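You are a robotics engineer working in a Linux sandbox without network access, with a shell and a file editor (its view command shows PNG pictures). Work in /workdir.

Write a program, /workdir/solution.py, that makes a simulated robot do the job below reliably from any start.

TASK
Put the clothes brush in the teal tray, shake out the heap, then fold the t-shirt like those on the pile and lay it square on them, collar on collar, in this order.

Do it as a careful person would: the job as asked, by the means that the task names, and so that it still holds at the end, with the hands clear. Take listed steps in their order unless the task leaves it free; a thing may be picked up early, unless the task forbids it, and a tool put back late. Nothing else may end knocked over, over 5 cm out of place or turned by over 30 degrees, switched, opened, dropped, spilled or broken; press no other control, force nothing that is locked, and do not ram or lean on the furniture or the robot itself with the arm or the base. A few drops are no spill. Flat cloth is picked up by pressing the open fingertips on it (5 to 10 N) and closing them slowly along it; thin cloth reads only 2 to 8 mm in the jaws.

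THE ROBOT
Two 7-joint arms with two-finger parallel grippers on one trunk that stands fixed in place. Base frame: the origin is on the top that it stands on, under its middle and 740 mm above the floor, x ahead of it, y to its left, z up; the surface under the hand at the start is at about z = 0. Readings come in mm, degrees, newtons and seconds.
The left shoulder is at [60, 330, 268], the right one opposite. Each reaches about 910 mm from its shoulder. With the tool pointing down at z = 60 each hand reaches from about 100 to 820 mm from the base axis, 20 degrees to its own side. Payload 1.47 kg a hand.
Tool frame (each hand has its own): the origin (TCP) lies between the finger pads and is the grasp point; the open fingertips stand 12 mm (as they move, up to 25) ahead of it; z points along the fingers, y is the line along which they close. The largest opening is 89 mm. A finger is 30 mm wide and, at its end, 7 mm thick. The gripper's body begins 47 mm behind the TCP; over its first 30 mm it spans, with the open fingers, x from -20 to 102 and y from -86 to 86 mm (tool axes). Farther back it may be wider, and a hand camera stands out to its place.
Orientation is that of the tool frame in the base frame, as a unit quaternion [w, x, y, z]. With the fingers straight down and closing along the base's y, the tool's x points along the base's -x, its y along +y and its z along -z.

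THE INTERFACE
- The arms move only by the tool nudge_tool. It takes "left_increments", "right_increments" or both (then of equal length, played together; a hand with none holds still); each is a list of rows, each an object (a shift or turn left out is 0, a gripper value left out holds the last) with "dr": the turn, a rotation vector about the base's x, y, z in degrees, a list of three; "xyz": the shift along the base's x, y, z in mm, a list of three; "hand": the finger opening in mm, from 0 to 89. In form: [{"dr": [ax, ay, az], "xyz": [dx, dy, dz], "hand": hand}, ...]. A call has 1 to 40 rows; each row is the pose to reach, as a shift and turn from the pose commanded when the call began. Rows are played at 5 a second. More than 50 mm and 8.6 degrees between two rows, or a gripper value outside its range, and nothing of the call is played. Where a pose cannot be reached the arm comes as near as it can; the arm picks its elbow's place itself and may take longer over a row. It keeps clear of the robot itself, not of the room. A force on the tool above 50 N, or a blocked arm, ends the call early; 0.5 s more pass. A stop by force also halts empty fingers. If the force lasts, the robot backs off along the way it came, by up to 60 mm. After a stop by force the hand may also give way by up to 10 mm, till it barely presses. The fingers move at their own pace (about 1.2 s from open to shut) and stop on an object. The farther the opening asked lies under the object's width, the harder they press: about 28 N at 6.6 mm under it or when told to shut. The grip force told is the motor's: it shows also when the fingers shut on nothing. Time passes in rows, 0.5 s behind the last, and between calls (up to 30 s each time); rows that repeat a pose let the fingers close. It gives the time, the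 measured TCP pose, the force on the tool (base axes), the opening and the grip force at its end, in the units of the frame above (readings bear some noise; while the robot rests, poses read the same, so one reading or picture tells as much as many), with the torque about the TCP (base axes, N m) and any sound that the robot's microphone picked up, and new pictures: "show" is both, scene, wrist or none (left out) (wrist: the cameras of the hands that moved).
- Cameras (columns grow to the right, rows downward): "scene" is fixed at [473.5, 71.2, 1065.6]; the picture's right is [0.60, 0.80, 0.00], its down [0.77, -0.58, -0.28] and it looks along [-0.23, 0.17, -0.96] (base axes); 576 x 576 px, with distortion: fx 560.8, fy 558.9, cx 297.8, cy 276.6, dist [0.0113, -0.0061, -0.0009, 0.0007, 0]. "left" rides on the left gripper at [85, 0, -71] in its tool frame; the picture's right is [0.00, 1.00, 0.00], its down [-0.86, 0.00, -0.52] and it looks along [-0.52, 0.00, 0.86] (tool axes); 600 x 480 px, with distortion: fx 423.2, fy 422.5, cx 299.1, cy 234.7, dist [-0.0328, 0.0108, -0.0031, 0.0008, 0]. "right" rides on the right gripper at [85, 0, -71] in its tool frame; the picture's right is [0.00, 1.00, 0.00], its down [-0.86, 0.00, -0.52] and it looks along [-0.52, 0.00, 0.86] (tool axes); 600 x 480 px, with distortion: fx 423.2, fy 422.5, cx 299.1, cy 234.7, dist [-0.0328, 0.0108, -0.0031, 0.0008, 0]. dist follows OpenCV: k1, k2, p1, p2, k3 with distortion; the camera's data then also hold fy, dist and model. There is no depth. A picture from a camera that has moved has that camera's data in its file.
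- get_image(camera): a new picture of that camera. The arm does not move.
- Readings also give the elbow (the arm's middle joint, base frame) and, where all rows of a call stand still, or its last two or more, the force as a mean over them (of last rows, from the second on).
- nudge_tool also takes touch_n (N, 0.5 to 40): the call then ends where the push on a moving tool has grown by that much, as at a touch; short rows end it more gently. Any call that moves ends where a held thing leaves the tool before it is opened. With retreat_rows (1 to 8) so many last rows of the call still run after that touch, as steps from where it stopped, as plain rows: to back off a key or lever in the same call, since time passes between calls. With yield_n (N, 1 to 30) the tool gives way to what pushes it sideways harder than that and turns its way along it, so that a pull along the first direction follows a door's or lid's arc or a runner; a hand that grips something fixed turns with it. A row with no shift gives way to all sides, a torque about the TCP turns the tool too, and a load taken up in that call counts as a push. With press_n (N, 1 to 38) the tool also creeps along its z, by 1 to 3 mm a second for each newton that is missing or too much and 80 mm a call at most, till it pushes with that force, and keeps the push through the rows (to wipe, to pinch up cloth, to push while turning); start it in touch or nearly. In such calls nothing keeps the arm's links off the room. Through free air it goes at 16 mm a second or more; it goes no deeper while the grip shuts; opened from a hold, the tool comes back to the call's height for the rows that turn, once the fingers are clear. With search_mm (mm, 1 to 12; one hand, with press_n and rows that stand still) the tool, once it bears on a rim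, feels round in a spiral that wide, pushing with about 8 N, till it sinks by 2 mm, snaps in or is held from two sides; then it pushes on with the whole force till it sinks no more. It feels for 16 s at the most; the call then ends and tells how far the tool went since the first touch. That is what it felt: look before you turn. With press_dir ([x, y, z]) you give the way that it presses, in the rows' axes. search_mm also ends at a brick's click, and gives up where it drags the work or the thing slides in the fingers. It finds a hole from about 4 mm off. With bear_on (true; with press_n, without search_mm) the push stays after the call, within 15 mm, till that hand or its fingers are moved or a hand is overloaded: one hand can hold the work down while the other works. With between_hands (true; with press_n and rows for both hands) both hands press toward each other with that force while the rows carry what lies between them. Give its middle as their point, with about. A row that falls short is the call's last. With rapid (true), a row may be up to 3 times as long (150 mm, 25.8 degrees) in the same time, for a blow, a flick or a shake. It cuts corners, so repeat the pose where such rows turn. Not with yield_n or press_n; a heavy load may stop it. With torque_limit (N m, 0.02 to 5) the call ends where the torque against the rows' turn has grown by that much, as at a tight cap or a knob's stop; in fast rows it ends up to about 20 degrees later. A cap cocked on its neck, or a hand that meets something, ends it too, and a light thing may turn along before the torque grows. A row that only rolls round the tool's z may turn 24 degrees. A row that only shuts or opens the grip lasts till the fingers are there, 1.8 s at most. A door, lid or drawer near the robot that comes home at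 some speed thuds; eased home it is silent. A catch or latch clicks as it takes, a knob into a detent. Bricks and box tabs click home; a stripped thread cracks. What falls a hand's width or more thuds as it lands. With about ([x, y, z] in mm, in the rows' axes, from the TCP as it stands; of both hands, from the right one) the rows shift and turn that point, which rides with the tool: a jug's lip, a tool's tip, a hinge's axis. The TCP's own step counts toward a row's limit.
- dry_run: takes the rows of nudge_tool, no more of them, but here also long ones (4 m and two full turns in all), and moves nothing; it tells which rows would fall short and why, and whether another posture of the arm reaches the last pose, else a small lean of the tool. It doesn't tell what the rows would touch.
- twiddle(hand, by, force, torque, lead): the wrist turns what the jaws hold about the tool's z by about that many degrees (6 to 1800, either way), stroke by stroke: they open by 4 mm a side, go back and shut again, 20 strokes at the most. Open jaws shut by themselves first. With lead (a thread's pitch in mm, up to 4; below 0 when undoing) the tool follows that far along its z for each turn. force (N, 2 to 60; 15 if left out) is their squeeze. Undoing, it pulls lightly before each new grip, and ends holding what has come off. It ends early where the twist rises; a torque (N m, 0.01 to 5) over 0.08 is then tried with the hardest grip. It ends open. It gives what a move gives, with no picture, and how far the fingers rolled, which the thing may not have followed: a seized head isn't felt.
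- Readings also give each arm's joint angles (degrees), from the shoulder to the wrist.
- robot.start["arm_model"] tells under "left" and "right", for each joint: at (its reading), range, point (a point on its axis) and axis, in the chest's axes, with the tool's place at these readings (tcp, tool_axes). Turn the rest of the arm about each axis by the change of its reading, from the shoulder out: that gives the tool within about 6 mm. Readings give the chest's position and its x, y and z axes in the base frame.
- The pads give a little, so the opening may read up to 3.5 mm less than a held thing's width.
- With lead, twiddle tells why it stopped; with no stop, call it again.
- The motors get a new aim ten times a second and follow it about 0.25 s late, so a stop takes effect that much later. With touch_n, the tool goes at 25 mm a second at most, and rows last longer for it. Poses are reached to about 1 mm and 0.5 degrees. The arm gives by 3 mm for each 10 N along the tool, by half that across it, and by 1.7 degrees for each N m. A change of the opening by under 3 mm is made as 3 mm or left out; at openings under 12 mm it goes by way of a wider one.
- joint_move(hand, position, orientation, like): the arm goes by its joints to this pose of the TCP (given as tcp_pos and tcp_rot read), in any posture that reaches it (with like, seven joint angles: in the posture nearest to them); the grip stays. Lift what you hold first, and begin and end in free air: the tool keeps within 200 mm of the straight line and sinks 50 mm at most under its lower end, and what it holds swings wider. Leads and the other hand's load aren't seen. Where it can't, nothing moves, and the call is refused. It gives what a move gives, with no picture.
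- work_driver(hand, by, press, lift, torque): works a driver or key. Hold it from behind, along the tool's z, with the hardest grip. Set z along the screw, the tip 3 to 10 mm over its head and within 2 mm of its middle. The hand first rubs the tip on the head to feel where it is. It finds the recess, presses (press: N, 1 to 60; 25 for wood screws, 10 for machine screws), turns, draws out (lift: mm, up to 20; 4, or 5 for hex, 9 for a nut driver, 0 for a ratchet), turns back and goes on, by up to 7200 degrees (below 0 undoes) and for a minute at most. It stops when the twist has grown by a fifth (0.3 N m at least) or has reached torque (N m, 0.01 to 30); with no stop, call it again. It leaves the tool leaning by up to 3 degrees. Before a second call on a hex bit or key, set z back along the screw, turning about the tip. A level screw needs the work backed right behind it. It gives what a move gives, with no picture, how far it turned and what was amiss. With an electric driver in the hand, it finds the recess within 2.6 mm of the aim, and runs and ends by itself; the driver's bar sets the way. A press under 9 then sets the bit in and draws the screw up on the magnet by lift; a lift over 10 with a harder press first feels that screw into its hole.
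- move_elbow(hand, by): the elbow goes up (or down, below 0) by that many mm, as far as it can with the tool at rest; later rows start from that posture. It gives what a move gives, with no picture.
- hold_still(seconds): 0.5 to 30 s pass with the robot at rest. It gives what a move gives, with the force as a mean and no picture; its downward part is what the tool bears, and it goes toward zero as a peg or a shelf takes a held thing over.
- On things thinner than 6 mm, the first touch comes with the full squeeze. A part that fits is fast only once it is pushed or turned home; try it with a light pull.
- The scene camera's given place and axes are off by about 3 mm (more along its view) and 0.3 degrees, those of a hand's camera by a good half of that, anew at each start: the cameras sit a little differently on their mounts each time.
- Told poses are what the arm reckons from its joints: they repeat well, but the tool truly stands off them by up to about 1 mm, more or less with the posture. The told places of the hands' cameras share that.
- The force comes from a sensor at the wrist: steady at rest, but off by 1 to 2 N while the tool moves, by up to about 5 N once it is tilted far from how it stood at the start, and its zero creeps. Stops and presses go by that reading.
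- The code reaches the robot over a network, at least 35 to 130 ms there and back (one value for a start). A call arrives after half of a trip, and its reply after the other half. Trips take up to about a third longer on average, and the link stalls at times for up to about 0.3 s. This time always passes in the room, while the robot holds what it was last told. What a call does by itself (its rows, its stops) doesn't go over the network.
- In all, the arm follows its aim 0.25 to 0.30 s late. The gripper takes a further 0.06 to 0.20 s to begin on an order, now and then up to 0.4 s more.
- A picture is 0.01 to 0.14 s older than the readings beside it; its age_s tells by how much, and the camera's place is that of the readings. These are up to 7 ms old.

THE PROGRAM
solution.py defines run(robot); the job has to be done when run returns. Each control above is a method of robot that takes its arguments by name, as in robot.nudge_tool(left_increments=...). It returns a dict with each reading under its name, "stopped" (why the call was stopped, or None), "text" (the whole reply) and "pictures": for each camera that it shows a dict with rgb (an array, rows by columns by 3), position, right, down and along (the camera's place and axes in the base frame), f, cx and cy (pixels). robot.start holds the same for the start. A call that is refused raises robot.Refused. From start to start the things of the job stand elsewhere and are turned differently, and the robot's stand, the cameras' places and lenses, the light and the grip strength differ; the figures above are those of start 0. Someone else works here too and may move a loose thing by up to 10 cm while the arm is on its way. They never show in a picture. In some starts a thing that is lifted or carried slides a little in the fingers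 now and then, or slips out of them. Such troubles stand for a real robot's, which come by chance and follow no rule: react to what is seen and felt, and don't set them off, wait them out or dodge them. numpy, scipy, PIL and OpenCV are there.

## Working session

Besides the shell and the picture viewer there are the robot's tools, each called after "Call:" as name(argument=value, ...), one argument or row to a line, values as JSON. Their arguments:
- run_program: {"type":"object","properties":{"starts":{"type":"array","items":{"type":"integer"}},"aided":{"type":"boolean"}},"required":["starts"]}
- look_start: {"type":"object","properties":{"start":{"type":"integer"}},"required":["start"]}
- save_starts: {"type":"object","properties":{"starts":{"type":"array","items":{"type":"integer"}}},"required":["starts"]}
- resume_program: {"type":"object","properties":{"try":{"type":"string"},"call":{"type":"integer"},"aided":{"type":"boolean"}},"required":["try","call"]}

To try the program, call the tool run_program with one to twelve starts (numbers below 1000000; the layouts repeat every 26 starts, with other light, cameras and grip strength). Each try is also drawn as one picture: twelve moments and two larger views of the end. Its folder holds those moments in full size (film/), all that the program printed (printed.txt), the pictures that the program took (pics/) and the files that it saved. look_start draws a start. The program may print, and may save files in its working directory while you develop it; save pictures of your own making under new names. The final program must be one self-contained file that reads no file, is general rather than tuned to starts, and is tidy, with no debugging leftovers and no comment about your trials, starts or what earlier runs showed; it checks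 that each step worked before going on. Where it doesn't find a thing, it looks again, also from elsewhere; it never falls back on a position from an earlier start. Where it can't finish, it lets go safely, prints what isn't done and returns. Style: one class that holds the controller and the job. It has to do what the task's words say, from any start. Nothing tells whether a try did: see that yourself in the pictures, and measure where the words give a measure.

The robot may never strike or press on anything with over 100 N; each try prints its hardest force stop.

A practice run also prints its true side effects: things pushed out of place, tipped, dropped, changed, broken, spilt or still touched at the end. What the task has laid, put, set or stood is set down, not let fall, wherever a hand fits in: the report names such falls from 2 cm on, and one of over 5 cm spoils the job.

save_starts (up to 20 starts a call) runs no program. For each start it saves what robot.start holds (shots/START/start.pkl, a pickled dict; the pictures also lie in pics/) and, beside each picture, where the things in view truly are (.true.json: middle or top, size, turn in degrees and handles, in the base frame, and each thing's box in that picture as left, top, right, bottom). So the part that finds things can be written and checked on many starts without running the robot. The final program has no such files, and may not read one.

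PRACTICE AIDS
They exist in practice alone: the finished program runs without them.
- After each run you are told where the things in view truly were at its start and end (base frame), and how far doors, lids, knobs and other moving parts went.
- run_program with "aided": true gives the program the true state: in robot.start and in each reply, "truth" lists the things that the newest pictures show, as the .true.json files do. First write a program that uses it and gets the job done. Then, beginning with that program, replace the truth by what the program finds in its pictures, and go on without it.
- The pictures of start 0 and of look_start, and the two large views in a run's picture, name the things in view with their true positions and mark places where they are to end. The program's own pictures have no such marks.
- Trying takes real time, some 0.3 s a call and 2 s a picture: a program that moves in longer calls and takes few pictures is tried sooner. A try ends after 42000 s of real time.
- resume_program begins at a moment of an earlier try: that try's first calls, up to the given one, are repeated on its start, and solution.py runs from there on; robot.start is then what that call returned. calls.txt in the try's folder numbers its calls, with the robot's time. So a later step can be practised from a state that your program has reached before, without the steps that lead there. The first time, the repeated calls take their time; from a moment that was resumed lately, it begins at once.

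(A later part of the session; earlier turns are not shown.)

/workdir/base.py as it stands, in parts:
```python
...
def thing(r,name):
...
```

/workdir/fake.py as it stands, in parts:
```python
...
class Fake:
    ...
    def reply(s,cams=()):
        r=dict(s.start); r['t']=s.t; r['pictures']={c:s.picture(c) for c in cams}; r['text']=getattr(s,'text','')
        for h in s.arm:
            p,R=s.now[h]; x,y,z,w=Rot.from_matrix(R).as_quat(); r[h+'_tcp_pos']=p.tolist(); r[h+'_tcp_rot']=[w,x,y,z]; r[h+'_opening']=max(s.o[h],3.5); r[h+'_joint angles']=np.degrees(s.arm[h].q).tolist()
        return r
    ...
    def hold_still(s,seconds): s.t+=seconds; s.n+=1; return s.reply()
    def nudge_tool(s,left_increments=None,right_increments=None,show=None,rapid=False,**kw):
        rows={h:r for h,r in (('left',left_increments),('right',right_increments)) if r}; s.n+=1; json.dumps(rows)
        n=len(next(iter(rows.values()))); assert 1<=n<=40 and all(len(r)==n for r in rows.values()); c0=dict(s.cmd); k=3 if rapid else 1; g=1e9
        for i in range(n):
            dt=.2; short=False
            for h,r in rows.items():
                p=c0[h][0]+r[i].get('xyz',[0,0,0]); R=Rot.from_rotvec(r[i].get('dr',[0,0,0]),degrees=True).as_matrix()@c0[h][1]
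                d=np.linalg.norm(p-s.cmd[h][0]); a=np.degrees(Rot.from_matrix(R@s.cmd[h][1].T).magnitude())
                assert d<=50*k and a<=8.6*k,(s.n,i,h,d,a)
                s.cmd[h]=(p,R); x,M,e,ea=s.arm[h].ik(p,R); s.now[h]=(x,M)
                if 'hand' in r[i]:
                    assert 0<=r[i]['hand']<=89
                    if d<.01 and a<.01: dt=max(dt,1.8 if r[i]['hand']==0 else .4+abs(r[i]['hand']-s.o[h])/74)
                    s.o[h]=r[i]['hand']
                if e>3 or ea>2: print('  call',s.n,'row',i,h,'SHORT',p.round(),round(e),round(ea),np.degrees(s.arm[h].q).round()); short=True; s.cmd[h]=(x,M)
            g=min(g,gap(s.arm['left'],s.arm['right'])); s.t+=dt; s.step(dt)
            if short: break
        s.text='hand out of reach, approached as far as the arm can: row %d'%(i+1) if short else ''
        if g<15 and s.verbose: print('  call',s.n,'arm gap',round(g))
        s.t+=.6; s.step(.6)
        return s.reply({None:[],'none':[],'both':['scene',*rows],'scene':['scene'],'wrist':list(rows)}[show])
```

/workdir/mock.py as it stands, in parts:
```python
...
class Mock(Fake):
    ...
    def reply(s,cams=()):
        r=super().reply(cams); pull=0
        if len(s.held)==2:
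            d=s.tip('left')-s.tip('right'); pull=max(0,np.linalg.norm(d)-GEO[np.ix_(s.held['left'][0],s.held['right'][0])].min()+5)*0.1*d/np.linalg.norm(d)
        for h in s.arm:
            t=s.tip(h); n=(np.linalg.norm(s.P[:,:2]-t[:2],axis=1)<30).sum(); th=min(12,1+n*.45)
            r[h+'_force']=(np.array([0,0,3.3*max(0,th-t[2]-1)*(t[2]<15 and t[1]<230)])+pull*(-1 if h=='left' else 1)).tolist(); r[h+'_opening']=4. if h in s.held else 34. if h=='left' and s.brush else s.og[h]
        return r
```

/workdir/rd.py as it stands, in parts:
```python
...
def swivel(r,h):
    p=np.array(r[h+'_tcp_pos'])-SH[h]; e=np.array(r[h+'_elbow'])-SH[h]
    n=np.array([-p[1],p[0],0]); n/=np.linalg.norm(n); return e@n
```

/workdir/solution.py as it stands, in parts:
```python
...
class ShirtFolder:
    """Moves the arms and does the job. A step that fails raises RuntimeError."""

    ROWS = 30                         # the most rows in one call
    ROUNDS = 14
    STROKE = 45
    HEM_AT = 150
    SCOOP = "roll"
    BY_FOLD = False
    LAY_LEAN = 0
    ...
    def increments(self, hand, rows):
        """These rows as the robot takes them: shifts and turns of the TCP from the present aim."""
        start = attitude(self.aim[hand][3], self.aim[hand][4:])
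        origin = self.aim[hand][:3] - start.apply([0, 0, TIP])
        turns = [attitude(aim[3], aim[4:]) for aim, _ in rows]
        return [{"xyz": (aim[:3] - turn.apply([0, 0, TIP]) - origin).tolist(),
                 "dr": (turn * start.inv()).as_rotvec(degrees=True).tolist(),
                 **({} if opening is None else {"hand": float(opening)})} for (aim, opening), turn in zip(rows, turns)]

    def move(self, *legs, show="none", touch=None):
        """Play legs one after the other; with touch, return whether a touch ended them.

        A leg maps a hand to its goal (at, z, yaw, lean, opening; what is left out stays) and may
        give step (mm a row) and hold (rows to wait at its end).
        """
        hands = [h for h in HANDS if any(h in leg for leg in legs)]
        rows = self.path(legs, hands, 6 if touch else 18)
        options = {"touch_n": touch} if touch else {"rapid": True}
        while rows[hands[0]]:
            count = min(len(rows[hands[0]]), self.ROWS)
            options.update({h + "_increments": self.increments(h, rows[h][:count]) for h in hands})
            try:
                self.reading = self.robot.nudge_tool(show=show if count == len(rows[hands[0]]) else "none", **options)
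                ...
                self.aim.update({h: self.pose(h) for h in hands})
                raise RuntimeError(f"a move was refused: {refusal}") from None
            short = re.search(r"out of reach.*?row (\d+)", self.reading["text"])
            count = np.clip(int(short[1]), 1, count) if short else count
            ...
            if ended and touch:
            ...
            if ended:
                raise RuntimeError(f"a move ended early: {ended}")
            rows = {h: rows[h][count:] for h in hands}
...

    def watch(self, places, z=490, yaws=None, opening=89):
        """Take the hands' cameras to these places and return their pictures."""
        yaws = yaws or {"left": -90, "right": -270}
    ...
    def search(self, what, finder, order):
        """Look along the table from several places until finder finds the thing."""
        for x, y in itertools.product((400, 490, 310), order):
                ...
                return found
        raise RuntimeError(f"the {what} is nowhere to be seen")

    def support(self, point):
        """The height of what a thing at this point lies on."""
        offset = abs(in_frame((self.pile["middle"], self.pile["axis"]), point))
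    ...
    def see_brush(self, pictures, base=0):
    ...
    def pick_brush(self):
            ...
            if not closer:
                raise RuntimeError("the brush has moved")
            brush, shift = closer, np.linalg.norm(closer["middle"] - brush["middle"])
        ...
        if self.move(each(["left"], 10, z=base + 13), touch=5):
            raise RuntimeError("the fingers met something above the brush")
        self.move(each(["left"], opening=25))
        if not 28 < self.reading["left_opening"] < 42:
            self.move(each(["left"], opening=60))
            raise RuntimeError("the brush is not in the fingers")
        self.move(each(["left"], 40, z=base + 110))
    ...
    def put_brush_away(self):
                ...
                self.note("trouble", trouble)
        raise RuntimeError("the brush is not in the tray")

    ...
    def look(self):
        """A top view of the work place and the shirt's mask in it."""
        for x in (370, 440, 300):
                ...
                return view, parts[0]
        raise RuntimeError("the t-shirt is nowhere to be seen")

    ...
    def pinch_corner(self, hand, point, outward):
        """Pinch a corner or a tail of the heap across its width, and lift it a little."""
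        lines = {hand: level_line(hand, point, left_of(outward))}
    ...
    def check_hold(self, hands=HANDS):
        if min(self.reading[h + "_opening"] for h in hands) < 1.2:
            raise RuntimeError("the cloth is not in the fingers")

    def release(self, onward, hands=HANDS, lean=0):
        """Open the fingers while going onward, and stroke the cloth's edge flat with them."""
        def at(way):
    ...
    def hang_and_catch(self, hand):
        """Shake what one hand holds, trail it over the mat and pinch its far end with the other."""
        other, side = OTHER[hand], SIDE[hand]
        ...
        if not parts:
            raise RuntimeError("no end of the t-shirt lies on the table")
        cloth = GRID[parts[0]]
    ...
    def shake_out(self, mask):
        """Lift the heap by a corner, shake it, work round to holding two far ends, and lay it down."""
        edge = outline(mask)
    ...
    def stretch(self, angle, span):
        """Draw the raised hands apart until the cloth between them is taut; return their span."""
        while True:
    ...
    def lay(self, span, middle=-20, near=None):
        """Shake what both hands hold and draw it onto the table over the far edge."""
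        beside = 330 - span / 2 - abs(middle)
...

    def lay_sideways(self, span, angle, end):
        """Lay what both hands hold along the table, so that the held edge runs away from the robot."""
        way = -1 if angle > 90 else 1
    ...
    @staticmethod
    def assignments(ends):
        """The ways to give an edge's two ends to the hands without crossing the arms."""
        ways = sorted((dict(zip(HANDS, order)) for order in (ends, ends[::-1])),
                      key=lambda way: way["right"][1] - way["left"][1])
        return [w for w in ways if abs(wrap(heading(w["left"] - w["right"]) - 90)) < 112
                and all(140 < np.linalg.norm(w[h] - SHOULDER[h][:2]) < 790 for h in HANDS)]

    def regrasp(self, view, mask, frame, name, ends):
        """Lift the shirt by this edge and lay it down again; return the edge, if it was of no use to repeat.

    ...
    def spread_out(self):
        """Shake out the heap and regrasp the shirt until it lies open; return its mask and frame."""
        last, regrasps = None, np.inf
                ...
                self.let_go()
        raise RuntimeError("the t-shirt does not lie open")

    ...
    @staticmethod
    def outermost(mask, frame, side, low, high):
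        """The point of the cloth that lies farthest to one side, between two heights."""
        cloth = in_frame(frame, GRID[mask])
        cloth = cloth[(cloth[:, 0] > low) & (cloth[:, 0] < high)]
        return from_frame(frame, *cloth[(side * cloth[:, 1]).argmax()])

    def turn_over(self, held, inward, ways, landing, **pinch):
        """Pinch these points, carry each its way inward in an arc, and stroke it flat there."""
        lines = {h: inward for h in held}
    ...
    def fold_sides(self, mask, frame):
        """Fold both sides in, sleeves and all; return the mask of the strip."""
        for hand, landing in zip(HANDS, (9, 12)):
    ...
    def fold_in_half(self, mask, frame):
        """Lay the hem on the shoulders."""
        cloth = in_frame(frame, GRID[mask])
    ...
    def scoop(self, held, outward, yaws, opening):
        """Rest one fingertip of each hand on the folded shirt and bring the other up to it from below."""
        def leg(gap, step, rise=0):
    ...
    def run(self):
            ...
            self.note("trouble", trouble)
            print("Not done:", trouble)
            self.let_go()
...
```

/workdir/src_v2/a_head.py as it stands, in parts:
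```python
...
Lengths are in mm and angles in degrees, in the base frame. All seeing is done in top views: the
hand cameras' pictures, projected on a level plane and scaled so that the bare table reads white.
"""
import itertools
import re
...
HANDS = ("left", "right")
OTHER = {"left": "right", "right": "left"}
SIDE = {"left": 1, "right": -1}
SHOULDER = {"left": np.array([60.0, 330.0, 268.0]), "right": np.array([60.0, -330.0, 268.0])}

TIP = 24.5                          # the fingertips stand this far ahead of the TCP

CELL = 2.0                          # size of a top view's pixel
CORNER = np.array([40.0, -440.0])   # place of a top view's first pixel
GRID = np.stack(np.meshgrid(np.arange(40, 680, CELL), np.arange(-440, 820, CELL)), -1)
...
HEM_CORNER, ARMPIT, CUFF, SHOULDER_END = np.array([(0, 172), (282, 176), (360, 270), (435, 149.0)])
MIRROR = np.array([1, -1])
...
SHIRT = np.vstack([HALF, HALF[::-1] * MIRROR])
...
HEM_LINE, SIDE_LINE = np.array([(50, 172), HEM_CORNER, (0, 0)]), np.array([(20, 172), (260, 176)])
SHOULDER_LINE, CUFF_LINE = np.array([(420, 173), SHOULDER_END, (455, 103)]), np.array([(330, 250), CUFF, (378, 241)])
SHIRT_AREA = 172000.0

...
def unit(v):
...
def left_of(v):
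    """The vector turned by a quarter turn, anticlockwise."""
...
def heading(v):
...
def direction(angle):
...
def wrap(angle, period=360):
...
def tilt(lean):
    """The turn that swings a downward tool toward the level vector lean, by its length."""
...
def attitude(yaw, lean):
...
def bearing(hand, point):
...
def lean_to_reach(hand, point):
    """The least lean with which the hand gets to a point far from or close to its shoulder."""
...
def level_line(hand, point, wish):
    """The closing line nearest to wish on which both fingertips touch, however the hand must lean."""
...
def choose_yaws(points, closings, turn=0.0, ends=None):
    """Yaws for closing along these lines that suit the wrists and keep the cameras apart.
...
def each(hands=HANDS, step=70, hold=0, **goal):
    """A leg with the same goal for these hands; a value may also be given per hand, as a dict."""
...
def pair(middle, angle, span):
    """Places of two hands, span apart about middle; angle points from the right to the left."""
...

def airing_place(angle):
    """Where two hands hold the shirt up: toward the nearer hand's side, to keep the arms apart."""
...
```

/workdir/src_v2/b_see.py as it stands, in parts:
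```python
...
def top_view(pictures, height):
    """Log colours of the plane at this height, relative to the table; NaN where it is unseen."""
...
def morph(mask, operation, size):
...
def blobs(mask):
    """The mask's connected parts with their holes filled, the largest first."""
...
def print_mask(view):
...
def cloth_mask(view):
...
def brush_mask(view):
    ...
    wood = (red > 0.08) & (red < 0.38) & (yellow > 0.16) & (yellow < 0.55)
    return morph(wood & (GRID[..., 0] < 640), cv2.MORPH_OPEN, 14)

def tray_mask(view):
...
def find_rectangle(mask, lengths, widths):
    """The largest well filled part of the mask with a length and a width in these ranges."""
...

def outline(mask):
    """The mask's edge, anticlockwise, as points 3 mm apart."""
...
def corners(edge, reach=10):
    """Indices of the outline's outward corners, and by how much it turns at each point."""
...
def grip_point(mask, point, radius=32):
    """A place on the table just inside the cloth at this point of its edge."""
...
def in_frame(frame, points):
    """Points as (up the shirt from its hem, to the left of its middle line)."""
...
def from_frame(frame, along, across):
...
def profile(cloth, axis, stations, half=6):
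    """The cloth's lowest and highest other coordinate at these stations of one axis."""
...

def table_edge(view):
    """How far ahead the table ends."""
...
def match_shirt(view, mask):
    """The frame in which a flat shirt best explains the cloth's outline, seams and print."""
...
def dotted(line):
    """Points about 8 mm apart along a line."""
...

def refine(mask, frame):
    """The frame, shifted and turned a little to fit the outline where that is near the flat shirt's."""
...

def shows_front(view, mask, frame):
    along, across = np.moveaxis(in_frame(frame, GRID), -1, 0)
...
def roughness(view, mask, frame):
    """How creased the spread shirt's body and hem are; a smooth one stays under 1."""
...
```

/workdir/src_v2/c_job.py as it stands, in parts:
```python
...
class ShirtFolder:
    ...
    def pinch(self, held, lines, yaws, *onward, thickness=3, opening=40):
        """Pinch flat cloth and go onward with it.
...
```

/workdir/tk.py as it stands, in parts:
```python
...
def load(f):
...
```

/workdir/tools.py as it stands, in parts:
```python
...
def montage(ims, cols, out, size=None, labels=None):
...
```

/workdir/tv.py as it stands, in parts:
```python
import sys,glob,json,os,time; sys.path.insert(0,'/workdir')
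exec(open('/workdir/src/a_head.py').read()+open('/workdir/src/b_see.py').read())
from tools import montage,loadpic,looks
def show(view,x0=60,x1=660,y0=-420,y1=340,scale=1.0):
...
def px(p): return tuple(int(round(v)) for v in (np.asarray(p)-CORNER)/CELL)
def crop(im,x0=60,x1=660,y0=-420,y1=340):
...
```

View /workdir/tmp/m.png

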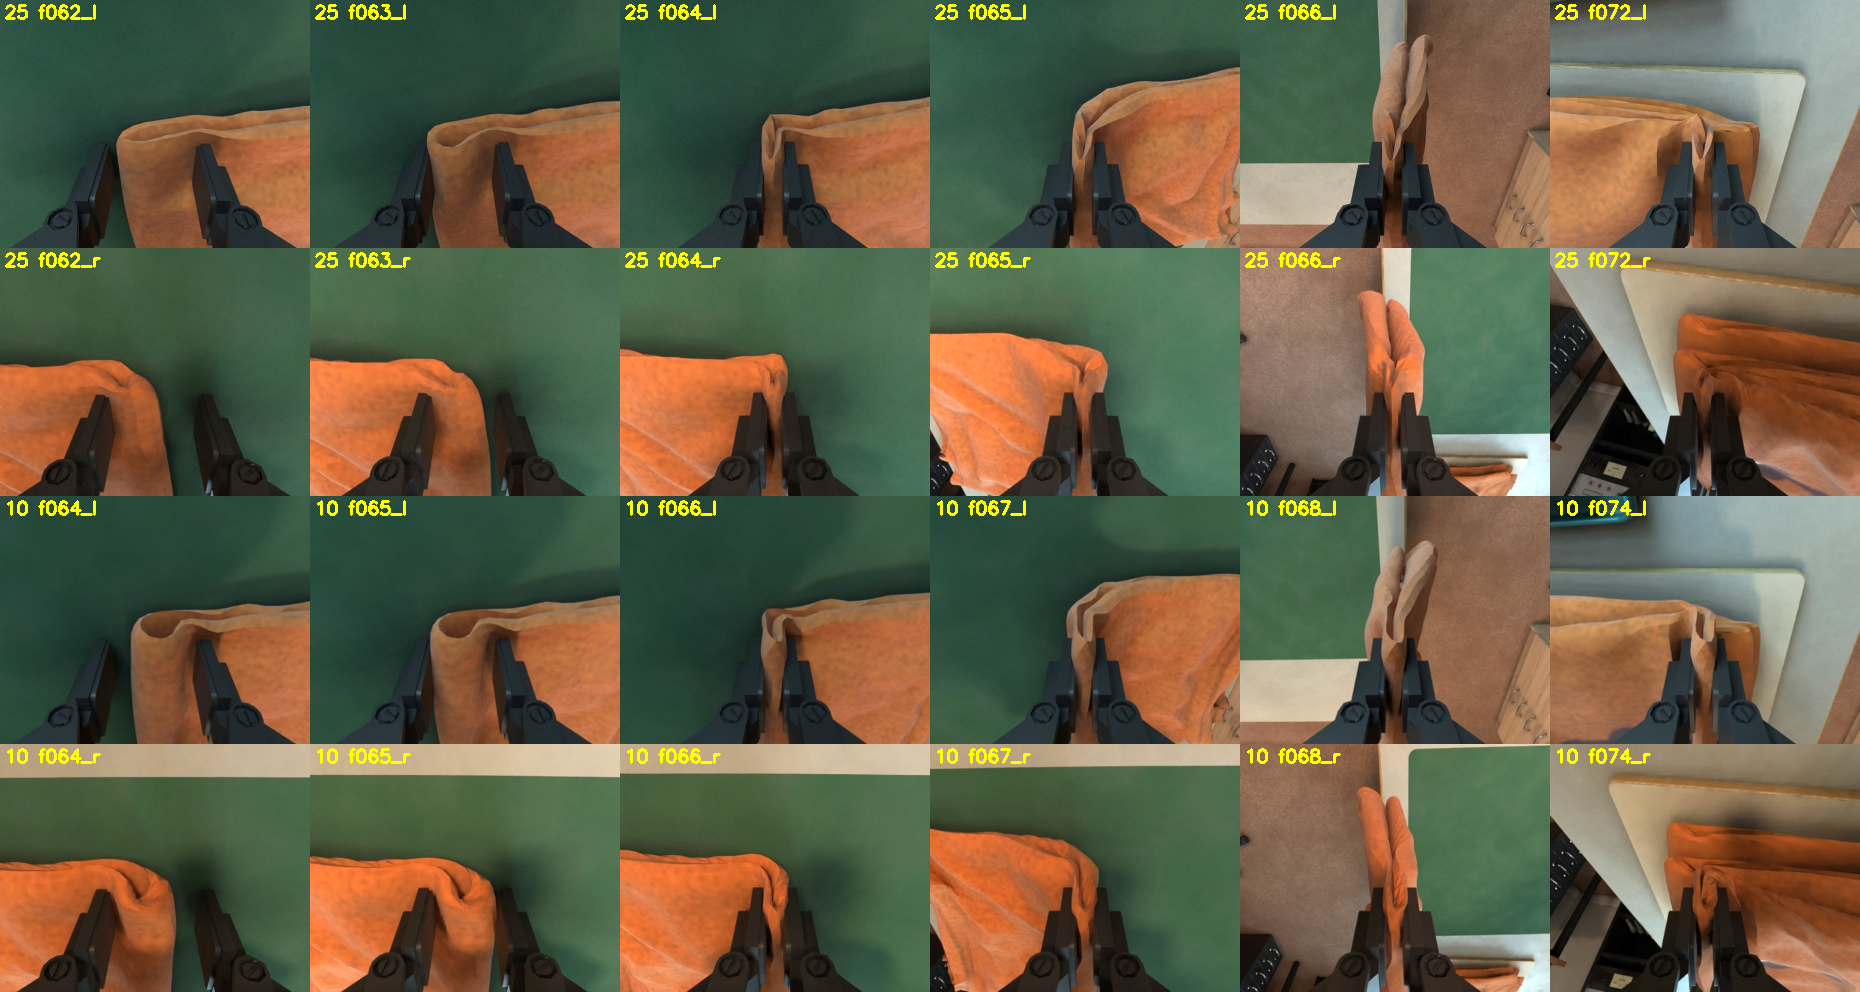

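```bash
cd /workdir
python3 - <<'E'
import re
p='/workdir/src/b_see.py'; s=open(p).read()
s=s.replace("wood & (GRID[..., 0] < 640)","wood & (GRID[..., 0] < 606)")
old=s[s.index("def refine("):s.index("def shows_front(")]
new='''def refine(mask, frame, line=SHIRT, capture=9):
    """The frame, shifted and turned to fit a line of the flat shirt to the outline near it."""
    edge, model = outline(mask), dotted(line)
    for limit in np.maximum(capture - 2 * np.arange(30), 9):
        gaps = np.linalg.norm(from_frame(frame, *model.T)[:, None] - edge, axis=-1)
        near = (gaps.min(1) < limit) & (edge[gaps.argmin(1), 0] < 600)
        if near.sum() < 50:
            break
        ours, seen = model[near], edge[gaps.argmin(1)[near]]
        spread = (ours - ours.mean(0)).T @ (seen - seen.mean(0))
        up = unit([spread[0, 0] + spread[1, 1], spread[0, 1] - spread[1, 0]])
        frame = (from_frame((seen.mean(0), up), *-ours.mean(0)), up)
    return frame


def misfit(mask, frame, lines, sides=(1, -1)):
    """How far the cloth's outline lies, nearly everywhere, from these lines of the flat shirt's."""
    edge = outline(mask)
    dots = [from_frame(frame, *(dotted(line) * (1, side)).T) for line in lines for side in sides]
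    dots = [np.minimum(points, (max(edge[:, 0].max(), 600), np.inf)) for points in dots]   # cloth may hang over
    return max(np.percentile(np.linalg.norm(points[:, None] - edge, axis=-1).min(1), 90) for points in dots)


def clear_edges(mask, frame):
    """The shirt's edges that two hands could hold: how doubtful each is, its name and its ends."""
    def ends(where, *points):
        return [from_frame(where, *point + 12 * unit(point - (240, 0))) for point in points]

    skewed = refine(mask, frame, LOWER_BODY, 45)
    edges = [(2 * misfit(mask, where, [HEM_LINE]) + extra, "hem", ends(where, HEM_CORNER, HEM_CORNER * MIRROR))
             for where, extra in ((frame, -16), (skewed, -4))]
    edges.append((8 + misfit(mask, frame, [SHOULDER_LINE]), "shoulders",
                  ends(frame, SHOULDER_END, SHOULDER_END * MIRROR)))
    for side in (1, -1):
        for doubt, line, end in ((35, CUFF_LINE, CUFF), (45, SHOULDER_LINE, SHOULDER_END)):
            edges.append((doubt + misfit(mask, frame, [SIDE_LINE, line], [side]), "side",
                          ends(frame, HEM_CORNER * (1, side), end * (1, side))))
    return edges


'''
s=s.replace(old,new); open(p,'w').write(s)
p='/workdir/src/a_head.py'; s=open(p).read()
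s=s.replace("SHIRT_AREA =","LOWER_BODY = np.array([(150, 174), HEM_CORNER, HEM_CORNER * MIRROR, (150, -174)])\nSHIRT_AREA =")
s=s.replace("import itertools","import contextlib\nimport itertools")
open(p,'w').write(s)
E
cat > t8.py <<'E'
from tv import *
import pickle
from multiprocessing import Pool
def f(fn):
    v=pickle.load(open(fn,'rb'))
    if v['what']!='state' or fn.endswith('v01.pkl'): return None
    view,mask=v['view'].astype(np.float32),v['mask']; frame=match_shirt(view,mask); E=sorted(clear_edges(mask,frame),key=lambda e:e[0]); e=E[0]
    im=show(view)
    for p in e[2]: cv2.circle(im,px(p),6,(255,255,0),2)
    for p in dotted(SHIRT): q=px(from_frame(frame,*p)); cv2.circle(im,q,0,(255,255,255),1)
    c=in_frame(frame,GRID[mask]); c=c[(c[:,0]>280)&(c[:,0]<440)]
    sl=(round(c[:,1].max()),round(-c[:,1].min())) if len(c) else 0
    return fn[5:8]+fn[14:-4].replace('/v','.'),e[1],round(e[0]),[round(misfit(mask,frame,[l])) for l in (HEM_LINE,SIDE_LINE,SHOULDER_LINE)],round(roughness(view,mask,frame),1),sl,cv2.resize(crop(im,y0=-380,y1=330),None,fx=.5,fy=.5,interpolation=cv2.INTER_AREA)
R=[r for r in Pool(6).map(f,sorted(sum([glob.glob(d+'/v*.pkl') for d in sys.argv[2:]],[]))) if r]
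for r in R:
    if max(r[3])<25: print(*r[:6])
ims=[]
for r in R:
    im=r[6].copy(); cv2.putText(im,'%s %s %d'%(r[0][2:],r[1][:3],r[2]),(2,12),0,.45,(0,255,255),1); ims.append(im)
montage(ims,10,sys.argv[1]); print(len(ims))
E
nproc; time python3 t8.py tmp/m.png runs/00[89]_start*
```

```text
2
0081.06 hem -3 [7, 8, 10] 0.4 (201, 203)
0084.07 hem -4 [6, 4, 7] 0.0 (219, 242)
0086.05 hem -2 [7, 6, 5] 0.6 (267, 199)
0086.06 hem -4 [6, 6, 5] 0.0 (224, 218)
00910.06 hem -8 [4, 11, 2] 0.0 (215, 205)
00912.05 hem -6 [5, 8, 12] 0.6 (250, 198)
00912.06 hem -4 [6, 6, 4] 0.2 (248, 178)
00916.05 hem -4 [6, 6, 16] 0.5 (231, 219)
00916.06 hem -10 [3, 3, 16] 0.1 (215, 219)
00916.07 hem -5 [6, 5, 14] 0.0 (214, 216)
00918.05 hem -10 [3, 7, 5] 0.4 (211, 211)
00918.06 hem -10 [3, 3, 17] 0.0 (216, 216)
00918.07 hem -7 [5, 3, 16] 0.0 (220, 216)
00918.08 hem -6 [5, 4, 10] 0.0 (220, 218)
00920.07 hem -6 [5, 10, 6] 0.0 (217, 231)
00924.05 hem -4 [6, 3, 11] 0.5 (268, 224)
00924.06 hem -2 [7, 7, 14] 0.0 (222, 216)
00925.05 hem -8 [4, 6, 14] 0.4 (226, 260)
00925.06 hem -3 [7, 6, 12] 0.0 (213, 225)
0098.08 hem -6 [5, 17, 17] 0.0 (227, 236)
0098.09 hem -1 [7, 5, 10] 0.0 (208, 257)
70
real	0m39.871s
user	1m15.492s
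sys	0m0.956s
```

View /workdir/tmp/m.png

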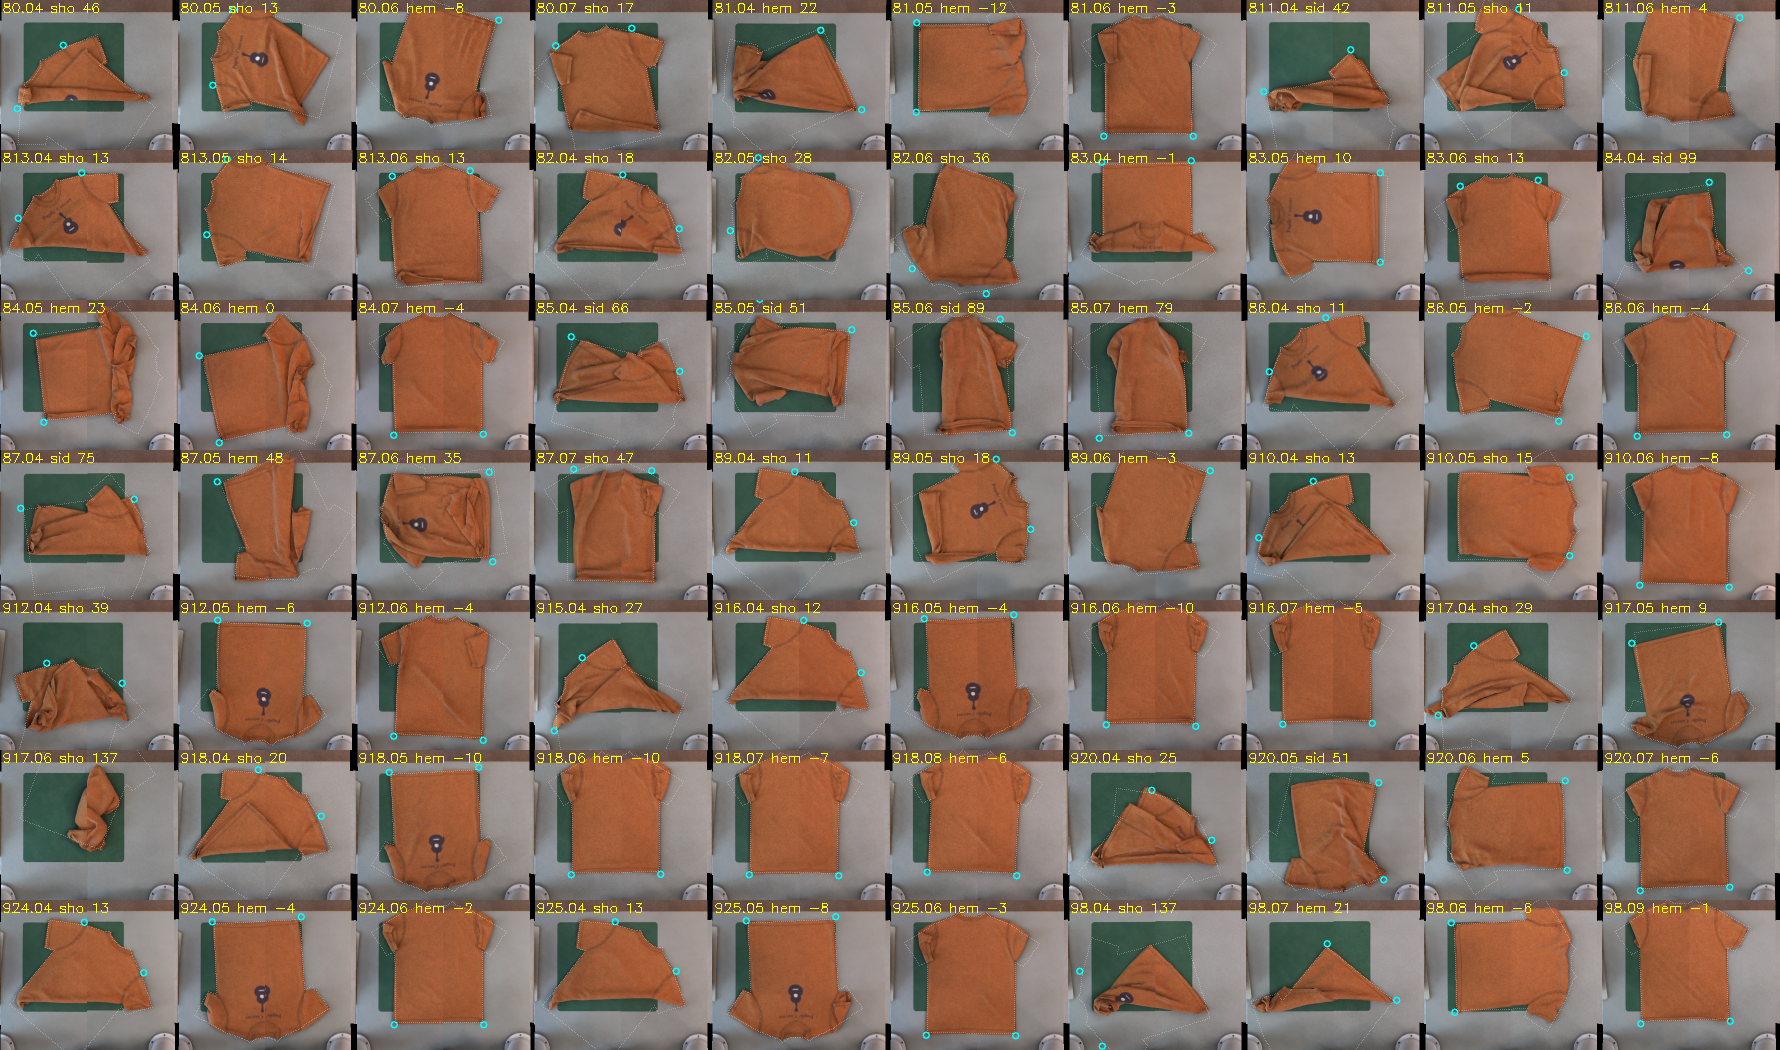

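```bash
cd /workdir && cat > src/c_job.py <<'E'


# ---------------------------------------------------------------- the robot and its job

class ShirtFolder:
    """Moves the arms and does the job. A step that fails raises RuntimeError."""

    ROWS = 30                         # the most rows in one call
    ROUNDS = 12                       # the most regrasps to get the shirt open
    ATTEMPTS = 4                      # how often the folding is begun at the most
    LAST_CALL = 750                   # no step is repeated after so many seconds
    PRESS, DRAG, HEM_TO = 5, 34, 464

    def __init__(self, robot):
        self.robot = robot
        self.reading = robot.start
        self.aim = {h: self.pose(h) for h in HANDS}
        self.unloaded = {h: np.zeros(3) for h in HANDS}
        self.pile = None
        self.leeway = 0               # mm added to the limits of the checks; grows with each attempt

    def note(self, *words):
        pass

    # ------------------------------------------------------------ moving

    def pose(self, hand):
        """The measured pose, in the form of an aim: x, y, z of the fingertips, yaw, lean x, lean y."""
        w, x, y, z = self.reading[hand + "_tcp_rot"]
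        turn = Rotation.from_quat([x, y, z, w])
        fingers = turn.apply([0, 0, 1.0])
        tips = self.reading[hand + "_tcp_pos"] + TIP * fingers
        lean = unit(fingers[:2]) * np.degrees(np.arctan2(np.hypot(*fingers[:2]), -fingers[2]))
        yaw = heading((tilt(lean).inv() * turn).apply([-1.0, 0, 0]))
        middle = bearing(hand, tips) - 180
        return np.r_[tips, middle + wrap(yaw - middle), lean]

    def force(self, hand):
        return np.array(self.reading[hand + "_force"]) - self.unloaded[hand]

    def holds_cloth(self, hand):
        return 1.2 < self.reading[hand + "_opening"] < 24

    def path(self, legs, most_turn):
        """The rows of these legs: per hand that moves, a list of (aim, opening or None)."""
        hands = [h for h in HANDS if any(h in leg for leg in legs)]
        now = {h: self.aim[h] for h in hands}
        rows = {h: [] for h in hands}
        for leg in legs:
            goals, count = {}, 1
            for hand in hands:
                wish, goal = leg.get(hand, {}), now[hand].copy()
                goal[:2] = wish.get("at", goal[:2])
                goal[2] = wish.get("z", goal[2])
                if "at" in wish or "z" in wish:
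                    middle = bearing(hand, goal) - 180
                    goal[3] = np.clip(wish.get("yaw", goal[3]), middle - 170, middle + 170)
                    goal[4:] = lean_to_reach(hand, goal[:3]) + wish.get("lean", 0)
                change = goal - now[hand]
                count = max(count, np.linalg.norm(change[:3]) / leg.get("step", 70),
                            np.linalg.norm(change[3:]) / most_turn)
                goals[hand] = goal
            count = int(np.ceil(count))
            for hand in hands:
                way = np.linspace(now[hand], goals[hand], count + 1)[1:]
                rows[hand] += zip([*way, *[goals[hand]] * leg.get("hold", 0)],
                                  itertools.chain([leg.get(hand, {}).get("opening")], itertools.repeat(None)))
            now = goals
        return rows

    def increments(self, hand, rows):
        """These rows as the robot takes them: shifts and turns of the TCP from the present aim."""
        start = attitude(self.aim[hand][3], self.aim[hand][4:])
        origin = self.aim[hand][:3] - start.apply([0, 0, TIP])
        turns = [attitude(aim[3], aim[4:]) for aim, _ in rows]
        return [{"xyz": (aim[:3] - turn.apply([0, 0, TIP]) - origin).tolist(),
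                 "dr": (turn * start.inv()).as_rotvec(degrees=True).tolist(),
                 **({} if opening is None else {"hand": float(opening)})} for (aim, opening), turn in zip(rows, turns)]

    def move(self, *legs, show="none", touch=None):
        """Play legs one after the other; with touch, return whether a touch ended them.

        A leg maps a hand to its goal (at, z, yaw, lean, opening; what is left out stays) and may
        give step (mm a row) and hold (rows to wait at its end).
        """
        rows = self.path(legs, 6 if touch else 18)
        options = {"touch_n": touch} if touch else {"rapid": True}
        while left := min(map(len, rows.values())):
            count = min(left, self.ROWS)
            options.update({h + "_increments": self.increments(h, rows[h][:count]) for h in rows})
            try:
                self.reading = self.robot.nudge_tool(show=show if count == left else "none", **options)
            except self.robot.Refused as refusal:
                self.reading = self.robot.hold_still(seconds=0.5)
                self.aim.update({h: self.pose(h) for h in rows})
                raise RuntimeError(f"a move was refused: {refusal}") from None
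            short = re.search(r"out of reach.*?row (\d+)", self.reading["text"])
            count = np.clip(int(short[1]), 1, count) if short else count
            off = max(np.linalg.norm(self.pose(h)[:3] - rows[h][count - 1][0][:3]) for h in rows)
            ended = self.reading["stopped"] or (off > 30 and "out of reach")
            self.aim.update({h: self.pose(h) if ended or short else rows[h][count - 1][0] for h in rows})
            if ended and touch:
                return True
            if ended:
                raise RuntimeError(f"a move ended early: {ended}")
            rows = {h: rows[h][count:] for h in rows}
        return False

    def can_reach(self, *legs):
        """Whether the arms could play these legs; nothing moves."""
        rows = self.path([{**leg, "step": 150, "hold": 0} for leg in legs], 30)
        reply = self.robot.dry_run(**{h + "_increments": self.increments(h, rows[h][:40]) for h in rows})
        return "fall short" not in reply["text"]

    def swing(self, hand, place, z, yaw):
        """Take a free hand there by its joints, into the posture with the elbow straight up."""
        x, y, z_part, w = attitude(yaw, (0, 0)).as_quat()
        toward = -SIDE[hand] * bearing(hand, place)
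        posture = [toward, -15, 0, 105, 0, 90, toward + SIDE[hand] * (yaw + 180)]
        with contextlib.suppress(self.robot.Refused):
            self.reading = self.robot.joint_move(hand=hand, position=[*map(float, place), float(z + TIP)],
                                                 orientation=[w, x, y, z_part], like=[*map(float, posture)])
        self.aim[hand] = self.pose(hand)

    def watch(self, places, z=490, yaws=OUTWARD, opening=89):
        """Take the hands' cameras to these places and return their pictures."""
        rise = {h: max(self.aim[h][2], 130) for h in places}
        self.move(each(places, 100, z=rise), each(places, 110, 2, at=places, z=z, yaw=yaws, opening=opening),
                  show="wrist")
        for hand in places:
            self.aim[hand] = self.pose(hand)
            self.unloaded[hand] = np.array(self.reading[hand + "_force"])
        return [self.reading["pictures"][h] for h in places]

    def stand_aside(self, hands):
        """Open these hands and take them to their own sides; by the joints, if the straight way is barred."""
        try:
            self.move(each(hands, 30, z={h: self.aim[h][2] + 8 for h in hands}, opening=60, hold=2))
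            self.watch({h: ASIDE[h] for h in hands}, 380)
        except RuntimeError:
            for hand in hands * 2:
                self.swing(hand, ASIDE[hand], 380, OUTWARD[hand])

    # ------------------------------------------------------------ the brush

    def search(self, what, finder, order):
        """Look along the table from several places until finder finds the thing."""
        for x, y in itertools.product((400, 490, 310), order):
            found = finder(self.watch({"left" if y > 0 else "right": (x, y)}, 450))
            if found:
                return found
        raise RuntimeError(f"the {what} is nowhere to be seen")

    def support(self, point):
        """The height of what a thing at this point lies on."""
        along, across = abs(in_frame(self.pile["frame"], point))
        return PILE_TOP if along < self.pile["length"] / 2 and across < self.pile["width"] / 2 else 0

    def find_pile(self):
        self.pile = self.search("pile", see_pile, (545, 620, 470))

    def pick_brush(self):
        brush = self.search("brush", see_brush, (420, 270, 680, -300))
        base = self.support(brush["middle"])
        for z in (150, 125, 125):
            yaw = wrap(heading(brush["axis"]), 180) - 180
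            closer = see_brush(self.watch({"left": brush["middle"]}, base + z, yaw, 70), base)
            if not closer:
                raise RuntimeError("the brush has moved")
            brush, shift = closer, np.linalg.norm(closer["middle"] - brush["middle"])
            if shift < 12:
                break
        yaw = wrap(heading(brush["axis"]), 180) - 180
        self.move(each(["left"], at=brush["middle"], yaw=yaw, z=base + 85), each(["left"], 25, z=base + 42))
        if self.move(each(["left"], 10, z=base + 13), touch=5):
            raise RuntimeError("the fingers met something above the brush")
        self.move(each(["left"], opening=25))
        if not 28 < self.reading["left_opening"] < 42:
            self.move(each(["left"], opening=60))
            raise RuntimeError("the brush is not in the fingers")
        self.move(each(["left"], 40, z=base + 110))

    def set_brush_down(self, tray):
        for _ in range(3):
            yaw = wrap(heading(tray["axis"]), 180) - 180
            beside = tray["middle"] - 45 * direction(yaw) + 125 * left_of(direction(yaw))
            tray = see_tray(self.watch({"left": beside}, 230, yaw, None)) or tray
            yaw = wrap(heading(tray["axis"]), 180) - 180
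            self.move(each(["left"], at=tray["middle"], yaw=yaw, z=100), each(["left"], 25, z=46))
            self.move(each(["left"], 8, z=17.5), touch=5)
            if self.aim["left"][2] < 25:
                break
        self.move(each(["left"], opening=46), each(["left"], 30, z=60))

    def put_brush_away(self):
        self.watch({"right": (370, -300)})
        self.find_pile()
        for _ in range(6):
            try:
                tray = self.search("tray", see_tray, (680, 760, 590))
                brush = see_brush([self.reading["pictures"]["left"]], 4)
                if brush:
                    along, across = abs(in_frame((tray["middle"], tray["axis"]), brush["middle"]))
                    if along < 28 and across < 22 and abs(brush["axis"] @ tray["axis"]) > 0.94:
                        return
                self.pick_brush()
                self.set_brush_down(tray)
            except RuntimeError as trouble:
                self.note("trouble", trouble)
        raise RuntimeError("the brush is not in the tray")

    # ------------------------------------------------------------ handling cloth

    def look(self):
        """A top view of the work place and the shirt's mask in it."""
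        for x in (370, 440, 300):
            places = {"left": (x, 260), "right": (x, -300)}
            view = top_view(self.watch(places), 5)
            for hand in HANDS:
                if abs(self.reading[hand + "_joint angles"][2]) > 50:   # the elbow has swung aside
                    self.swing(hand, places[hand], 490, OUTWARD[hand])
                    self.note("swung", hand, np.array(self.reading[hand + "_joint angles"]))
            parts = blobs(cloth_mask(view) & (GRID[..., 1] < self.pile["middle"][1] - 140))
            if parts and parts[0].sum() * CELL ** 2 > 0.06 * SHIRT_AREA:
                return view, parts[0]
        raise RuntimeError("the t-shirt is nowhere to be seen")

    def feel_down(self, hands, force, floor):
        """Lower these hands until they touch; return the heights at which they press with this force."""
        for _ in range(6):
            loose = [h for h in hands if self.force(h)[2] < 2 and self.aim[h][2] > floor]
            if loose:
                self.move(each(loose, z={h: self.aim[h][2] - 3.5 for h in loose}))
        self.note("pressed")
        return {h: self.aim[h][2] + np.clip(0.3 * (self.force(h)[2] - force), -1.5, 8) for h in hands}

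    @staticmethod
    def approach(held, lines, yaws, top=3, opening=40):
        """The legs that set the open fingers on cloth this high, one of them on the point held."""
        middles = {h: held[h] - opening / 2 * lines[h] for h in held}
        return [each(held, 100, at=middles, z=top + 110, yaw=yaws, opening=opening),
                each(held, 40, z=top + 32), each(held, 16, z=top), each(held, z=top - 3)]

    def pinch(self, held, lines, yaws, top=3, opening=40):
        """Pinch flat cloth: both fingertips press on it, then one slides up to the other along the line."""
        for _ in range(2):
            self.move(*self.approach(held, lines, yaws, top, opening))
            heights = self.feel_down(held, 5, top - 20)
            self.move(each(held, z=heights), each(held, 7.5, 2, at=held, opening=0))
            self.note("pinched")
            held = {h: held[h] + 10 * lines[h] for h in held if not self.holds_cloth(h)}
            if not held:
                return
        raise RuntimeError("the fingers caught no cloth")

    def pinch_corner(self, hand, point, outward, top=3):
        """Pinch a corner or a tail of the heap across its width, and lift it a little."""
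        lines = {hand: level_line(hand, point, left_of(outward))}
        held = {hand: point + 22 * lines[hand]}
        self.pinch(held, lines, choose_yaws(held, lines), top, 44)
        self.move(each([hand], 40, z=top + 110))
        self.check_hold([hand])

    def check_hold(self, hands=HANDS):
        if not all(map(self.holds_cloth, hands)):
            raise RuntimeError("the cloth is not in the fingers")

    def release(self, onward, hands=HANDS, stroke=45, rise=0):
        """Open the fingers while going onward, and stroke the cloth's edge flat with them."""
        def leg(step, way, up, **more):
            return each(hands, step, at={h: self.aim[h][:2] + way * np.asarray(onward) for h in hands},
                        z={h: self.aim[h][2] + up for h in hands}, **more)

        self.check_hold(hands)
        self.move(leg(7, 20, 0, opening=40), leg(13, stroke, rise), leg(35, stroke, 65))

    def let_go(self):
        """Lay down on the mat whatever cloth the hands hold up, and take them out of the way."""
        holding = [h for h in HANDS if self.holds_cloth(h) and self.aim[h][2] > 45]
        self.stand_aside([h for h in HANDS if h not in holding])
        if holding:
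            span = min(np.linalg.norm(self.aim["left"][:2] - self.aim["right"][:2]), 500) * (len(holding) - 1)
            with contextlib.suppress(RuntimeError):
                self.move(each(holding, z=480), each(holding, at=pair((480, -20), 90, span)),
                          each(holding, 50, at=pair((290, -20), 90, span), z=15))
            self.stand_aside(holding)

    # ------------------------------------------------------------ shaking out and spreading

    def hang_and_catch(self, hand):
        """Shake what one hand holds, trail it over the mat and pinch its far end with the other."""
        other, side = OTHER[hand], SIDE[hand]
        shake = [{hand: dict(z=200), other: dict(z=max(self.aim[other][2], 200), opening=89)},
                 {hand: dict(at=(390, -side * 60), z=640, yaw=OUTWARD[hand]), "step": 80,
                  other: dict(at=(370, -side * 440), z=380, yaw=OUTWARD[other])},
                 *[each([hand], 140, z=z) for z in (550, 640, 550, 640)]]
        for size in (1, 0.55):        # what hangs short is trailed on a shorter and lower way
            self.move(*shake, each([hand], 50, at=(390, -20 - side * (430 * size - 300)), z=595 * size),
                      each([hand], 55, at=(390, -20 - side * (220 * size - 300)), z=350 * size),
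                      {hand: dict(at=(390, -20 + side * 300), z=190 * size ** 2), "step": 55,
                       other: dict(at=(370, -20 - side * 230), z=395)}, show="wrist")
            self.check_hold([hand])
            holder = self.aim[hand][:2]
            view = top_view([self.reading["pictures"][other]], 6)
            parts = blobs(cloth_mask(view) & (side * GRID[..., 1] < side * holder[1] - 90))
            if parts:
                cloth = GRID[parts[0]]
                point = grip_point(parts[0], cloth[np.linalg.norm(cloth - holder, axis=1).argmax()])
                self.note("tail", view, parts[0], [point])
                if np.linalg.norm(point - holder) > 200 * size ** 0.3:
                    return self.pinch_corner(other, point, point - holder)
            shake = [each([other], at=(370, -side * 440)), each([hand], z=330)]
        raise RuntimeError("no end of the t-shirt lies on the table")

    def shake_out(self, mask):
        """Lift the heap by a corner, shake it, work round to holding two far ends, and lay it down."""
        edge = outline(mask)
        indices, turn = corners(edge, 7)
        handy = (abs(edge[:, 0] - 380) < 205) & (abs(edge[:, 1]) < 270)
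        corner = edge[max(indices, key=lambda i: turn[i] + 200 * handy[i], default=turn.argmax())]
        hand, point = "right" if corner[1] < 120 else "left", grip_point(mask, corner)
        self.move(each([OTHER[hand]], 110, at=ASIDE[OTHER[hand]]))
        self.pinch_corner(hand, point, corner - point)
        self.hang_and_catch(hand)
        self.hang_and_catch(OTHER[hand])
        span = np.linalg.norm(self.aim["left"][:3] - self.aim["right"][:3])
        self.move(each(z=200), each(step=80, hold=1, at=pair(airing_place(90), 90, span), z=490))
        self.lay(self.stretch(90, span))

    def stretch(self, angle, span):
        """Draw the raised hands apart until the cloth between them is taut; return their span."""
        while True:
            self.check_hold()
            pull = (self.force("right") - self.force("left"))[:2] @ direction(angle) / 2
            self.note("stretch", round(span), round(pull, 1))
            if pull > 1.8 or span > 600:
                return span - min(6 + 3 * pull, 25)
            span += 30 if pull < 0.5 else 18
            self.move(each(at=pair(airing_place(angle), angle, span)))

    def lay(self, span, middle=-20, near=None):
        """Shake what both hands hold and draw it onto the table over the far edge."""
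        beside = 330 - span / 2 - abs(middle)
        near = near or max(195, 60 + np.sqrt(max(215 ** 2 - beside ** 2, 0)))

        def at(x, z, step, hold=0):
            return each(step=step, hold=hold, at=pair((x, middle), 90, span), z=z)

        self.move(at(470, 510, 140), at(350, 470, 140, 1), at(470, 510, 140, 1), at(350, 470, 140, 1),
                  at(600, 490, 70), at(680, 440, 60), at(680, 230, 70, 1), at(near + 170, 95, 55), at(near, 7, 40))
        self.release((-1, 0))

    def lay_sideways(self, span, angle, end):
        """Lay what both hands hold along the table, so that the held edge runs away from the robot."""
        way = -1 if angle > 90 else 1

        def at(y, z, step):
            return each(step=step, at=pair((385, way * y), angle, span), z=z)

        self.move(at(-250, 490, 60), at(end - 130, 150, 55), at(end, 7, 40))
        self.release((0, way))

    def lift_edge(self, mask, ends, angle):
        """Pinch an edge's ends (per hand), raise it, turn it to this angle and stretch it.

        Returns the hands' span, or None if the arms cannot do it; then nothing has moved.
        """
        points = {h: grip_point(mask, ends[h]) for h in HANDS}
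        line = points["left"] - points["right"]
        inward = left_of(line) * np.sign(left_of(line) @ (GRID[mask].mean(0) - points["left"]))
        lines = {h: level_line(h, points[h], inward) for h in HANDS}
        held = {h: points[h] + 14 * lines[h] for h in HANDS}
        middle, line = (held["left"] + held["right"]) / 2, held["left"] - held["right"]
        turn, span = wrap(angle - heading(line)), np.linalg.norm(line)
        yaws = choose_yaws(held, lines, turn, pair((250, -20), angle, span))
        raising = [each(step=80, at=pair(middle + k * (airing_place(angle) - middle), angle - (1 - k) * turn, span),
                        z=130 + 360 * k, yaw={h: yaws[h] + k * turn for h in HANDS}) for k in np.linspace(0, 1, 5)]
        if span < 160 or not self.can_reach(*self.approach(held, lines, yaws), *raising):
            return None
        self.pinch(held, lines, yaws)
        self.move(*raising, each(hold=1))
        return self.stretch(angle, span)

    def regrasp(self, mask, frame, face_up, name, ends):
        """Lift the shirt by this edge and lay it down again; return how, or None if out of reach.

        It comes to lie face down by its hem only with its left side in the left hand. If the hands
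        cannot take it so, it is laid sideways, from where they can take it either way round.
        """
        ways = assignments(ends)
        for way in ways:
            if name == "side" or (in_frame(frame, way["left"])[1] > 0) != face_up:
                if span := self.lift_edge(mask, way, 90):
                    self.lay(span, *{"hem": (0, 175), "shoulders": (0, 160), "side": ()}[name])
                    return name
        for way in ways:
            angle = 180 if way["left"][0] < way["right"][0] else 0
            if name != "side" and (span := self.lift_edge(mask, way, angle)):
                self.lay_sideways(span, angle, 175 if name == "hem" else 215)
                return "sideways" if name == "hem" else name
        return None

    def lies_open(self, view, mask, frame, patience):
        """Whether the shirt lies flat and face down, sleeves out, with its hem toward the robot."""
        cloth = in_frame(frame, GRID[mask])
        sleeves = cloth[abs(cloth[:, 0] - 360) < 80, 1]
        return (frame[1][0] > 0.985 and abs(frame[0][1]) < 50 and not shows_front(view, mask, frame)
                and misfit(mask, frame, [HEM_LINE, SIDE_LINE, COLLAR_LINE]) < 15 * patience
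                and min(sleeves.max(), -sleeves.min()) > 235 - 40 * patience
                and roughness(view, mask, frame) < patience)

    def spread_out(self):
        """Shake out the heap and regrasp the shirt until it lies open; return its mask and frame."""
        last, regrasps = None, np.inf
        for count in range(self.ROUNDS):
            view, mask = self.look()
            frame = match_shirt(view, mask)
            face_up = shows_front(view, mask, frame)
            edges = sorted(clear_edges(mask, frame), key=lambda edge: edge[0] + 25 * (edge[1] == last))
            self.note("state", view, mask, edges[0][2], edges[0][1], np.round(edges[0][0]), frame)
            if count and self.lies_open(view, mask, frame, max(1, 0.6 + count / 10)):
                return mask, frame
            if self.reading["t"] > self.LAST_CALL + 200:
                break
            try:
                done = (self.regrasp(mask, frame, face_up, name, ends)
                        for doubt, name, ends in edges if doubt < 80 and regrasps < 6)
                last, regrasps = next(filter(None, done), None), regrasps + 1
                if not last:
                    self.shake_out(mask)
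                    regrasps = 0
            except RuntimeError as trouble:
                self.note("trouble", trouble)
                self.let_go()
        raise RuntimeError("the t-shirt does not lie open")

    # ------------------------------------------------------------ folding

    def turn_over(self, held, inward, ways, landings, rise, **pinch):
        """Pinch these points, carry each its way inward in an arc, and stroke it flat there."""
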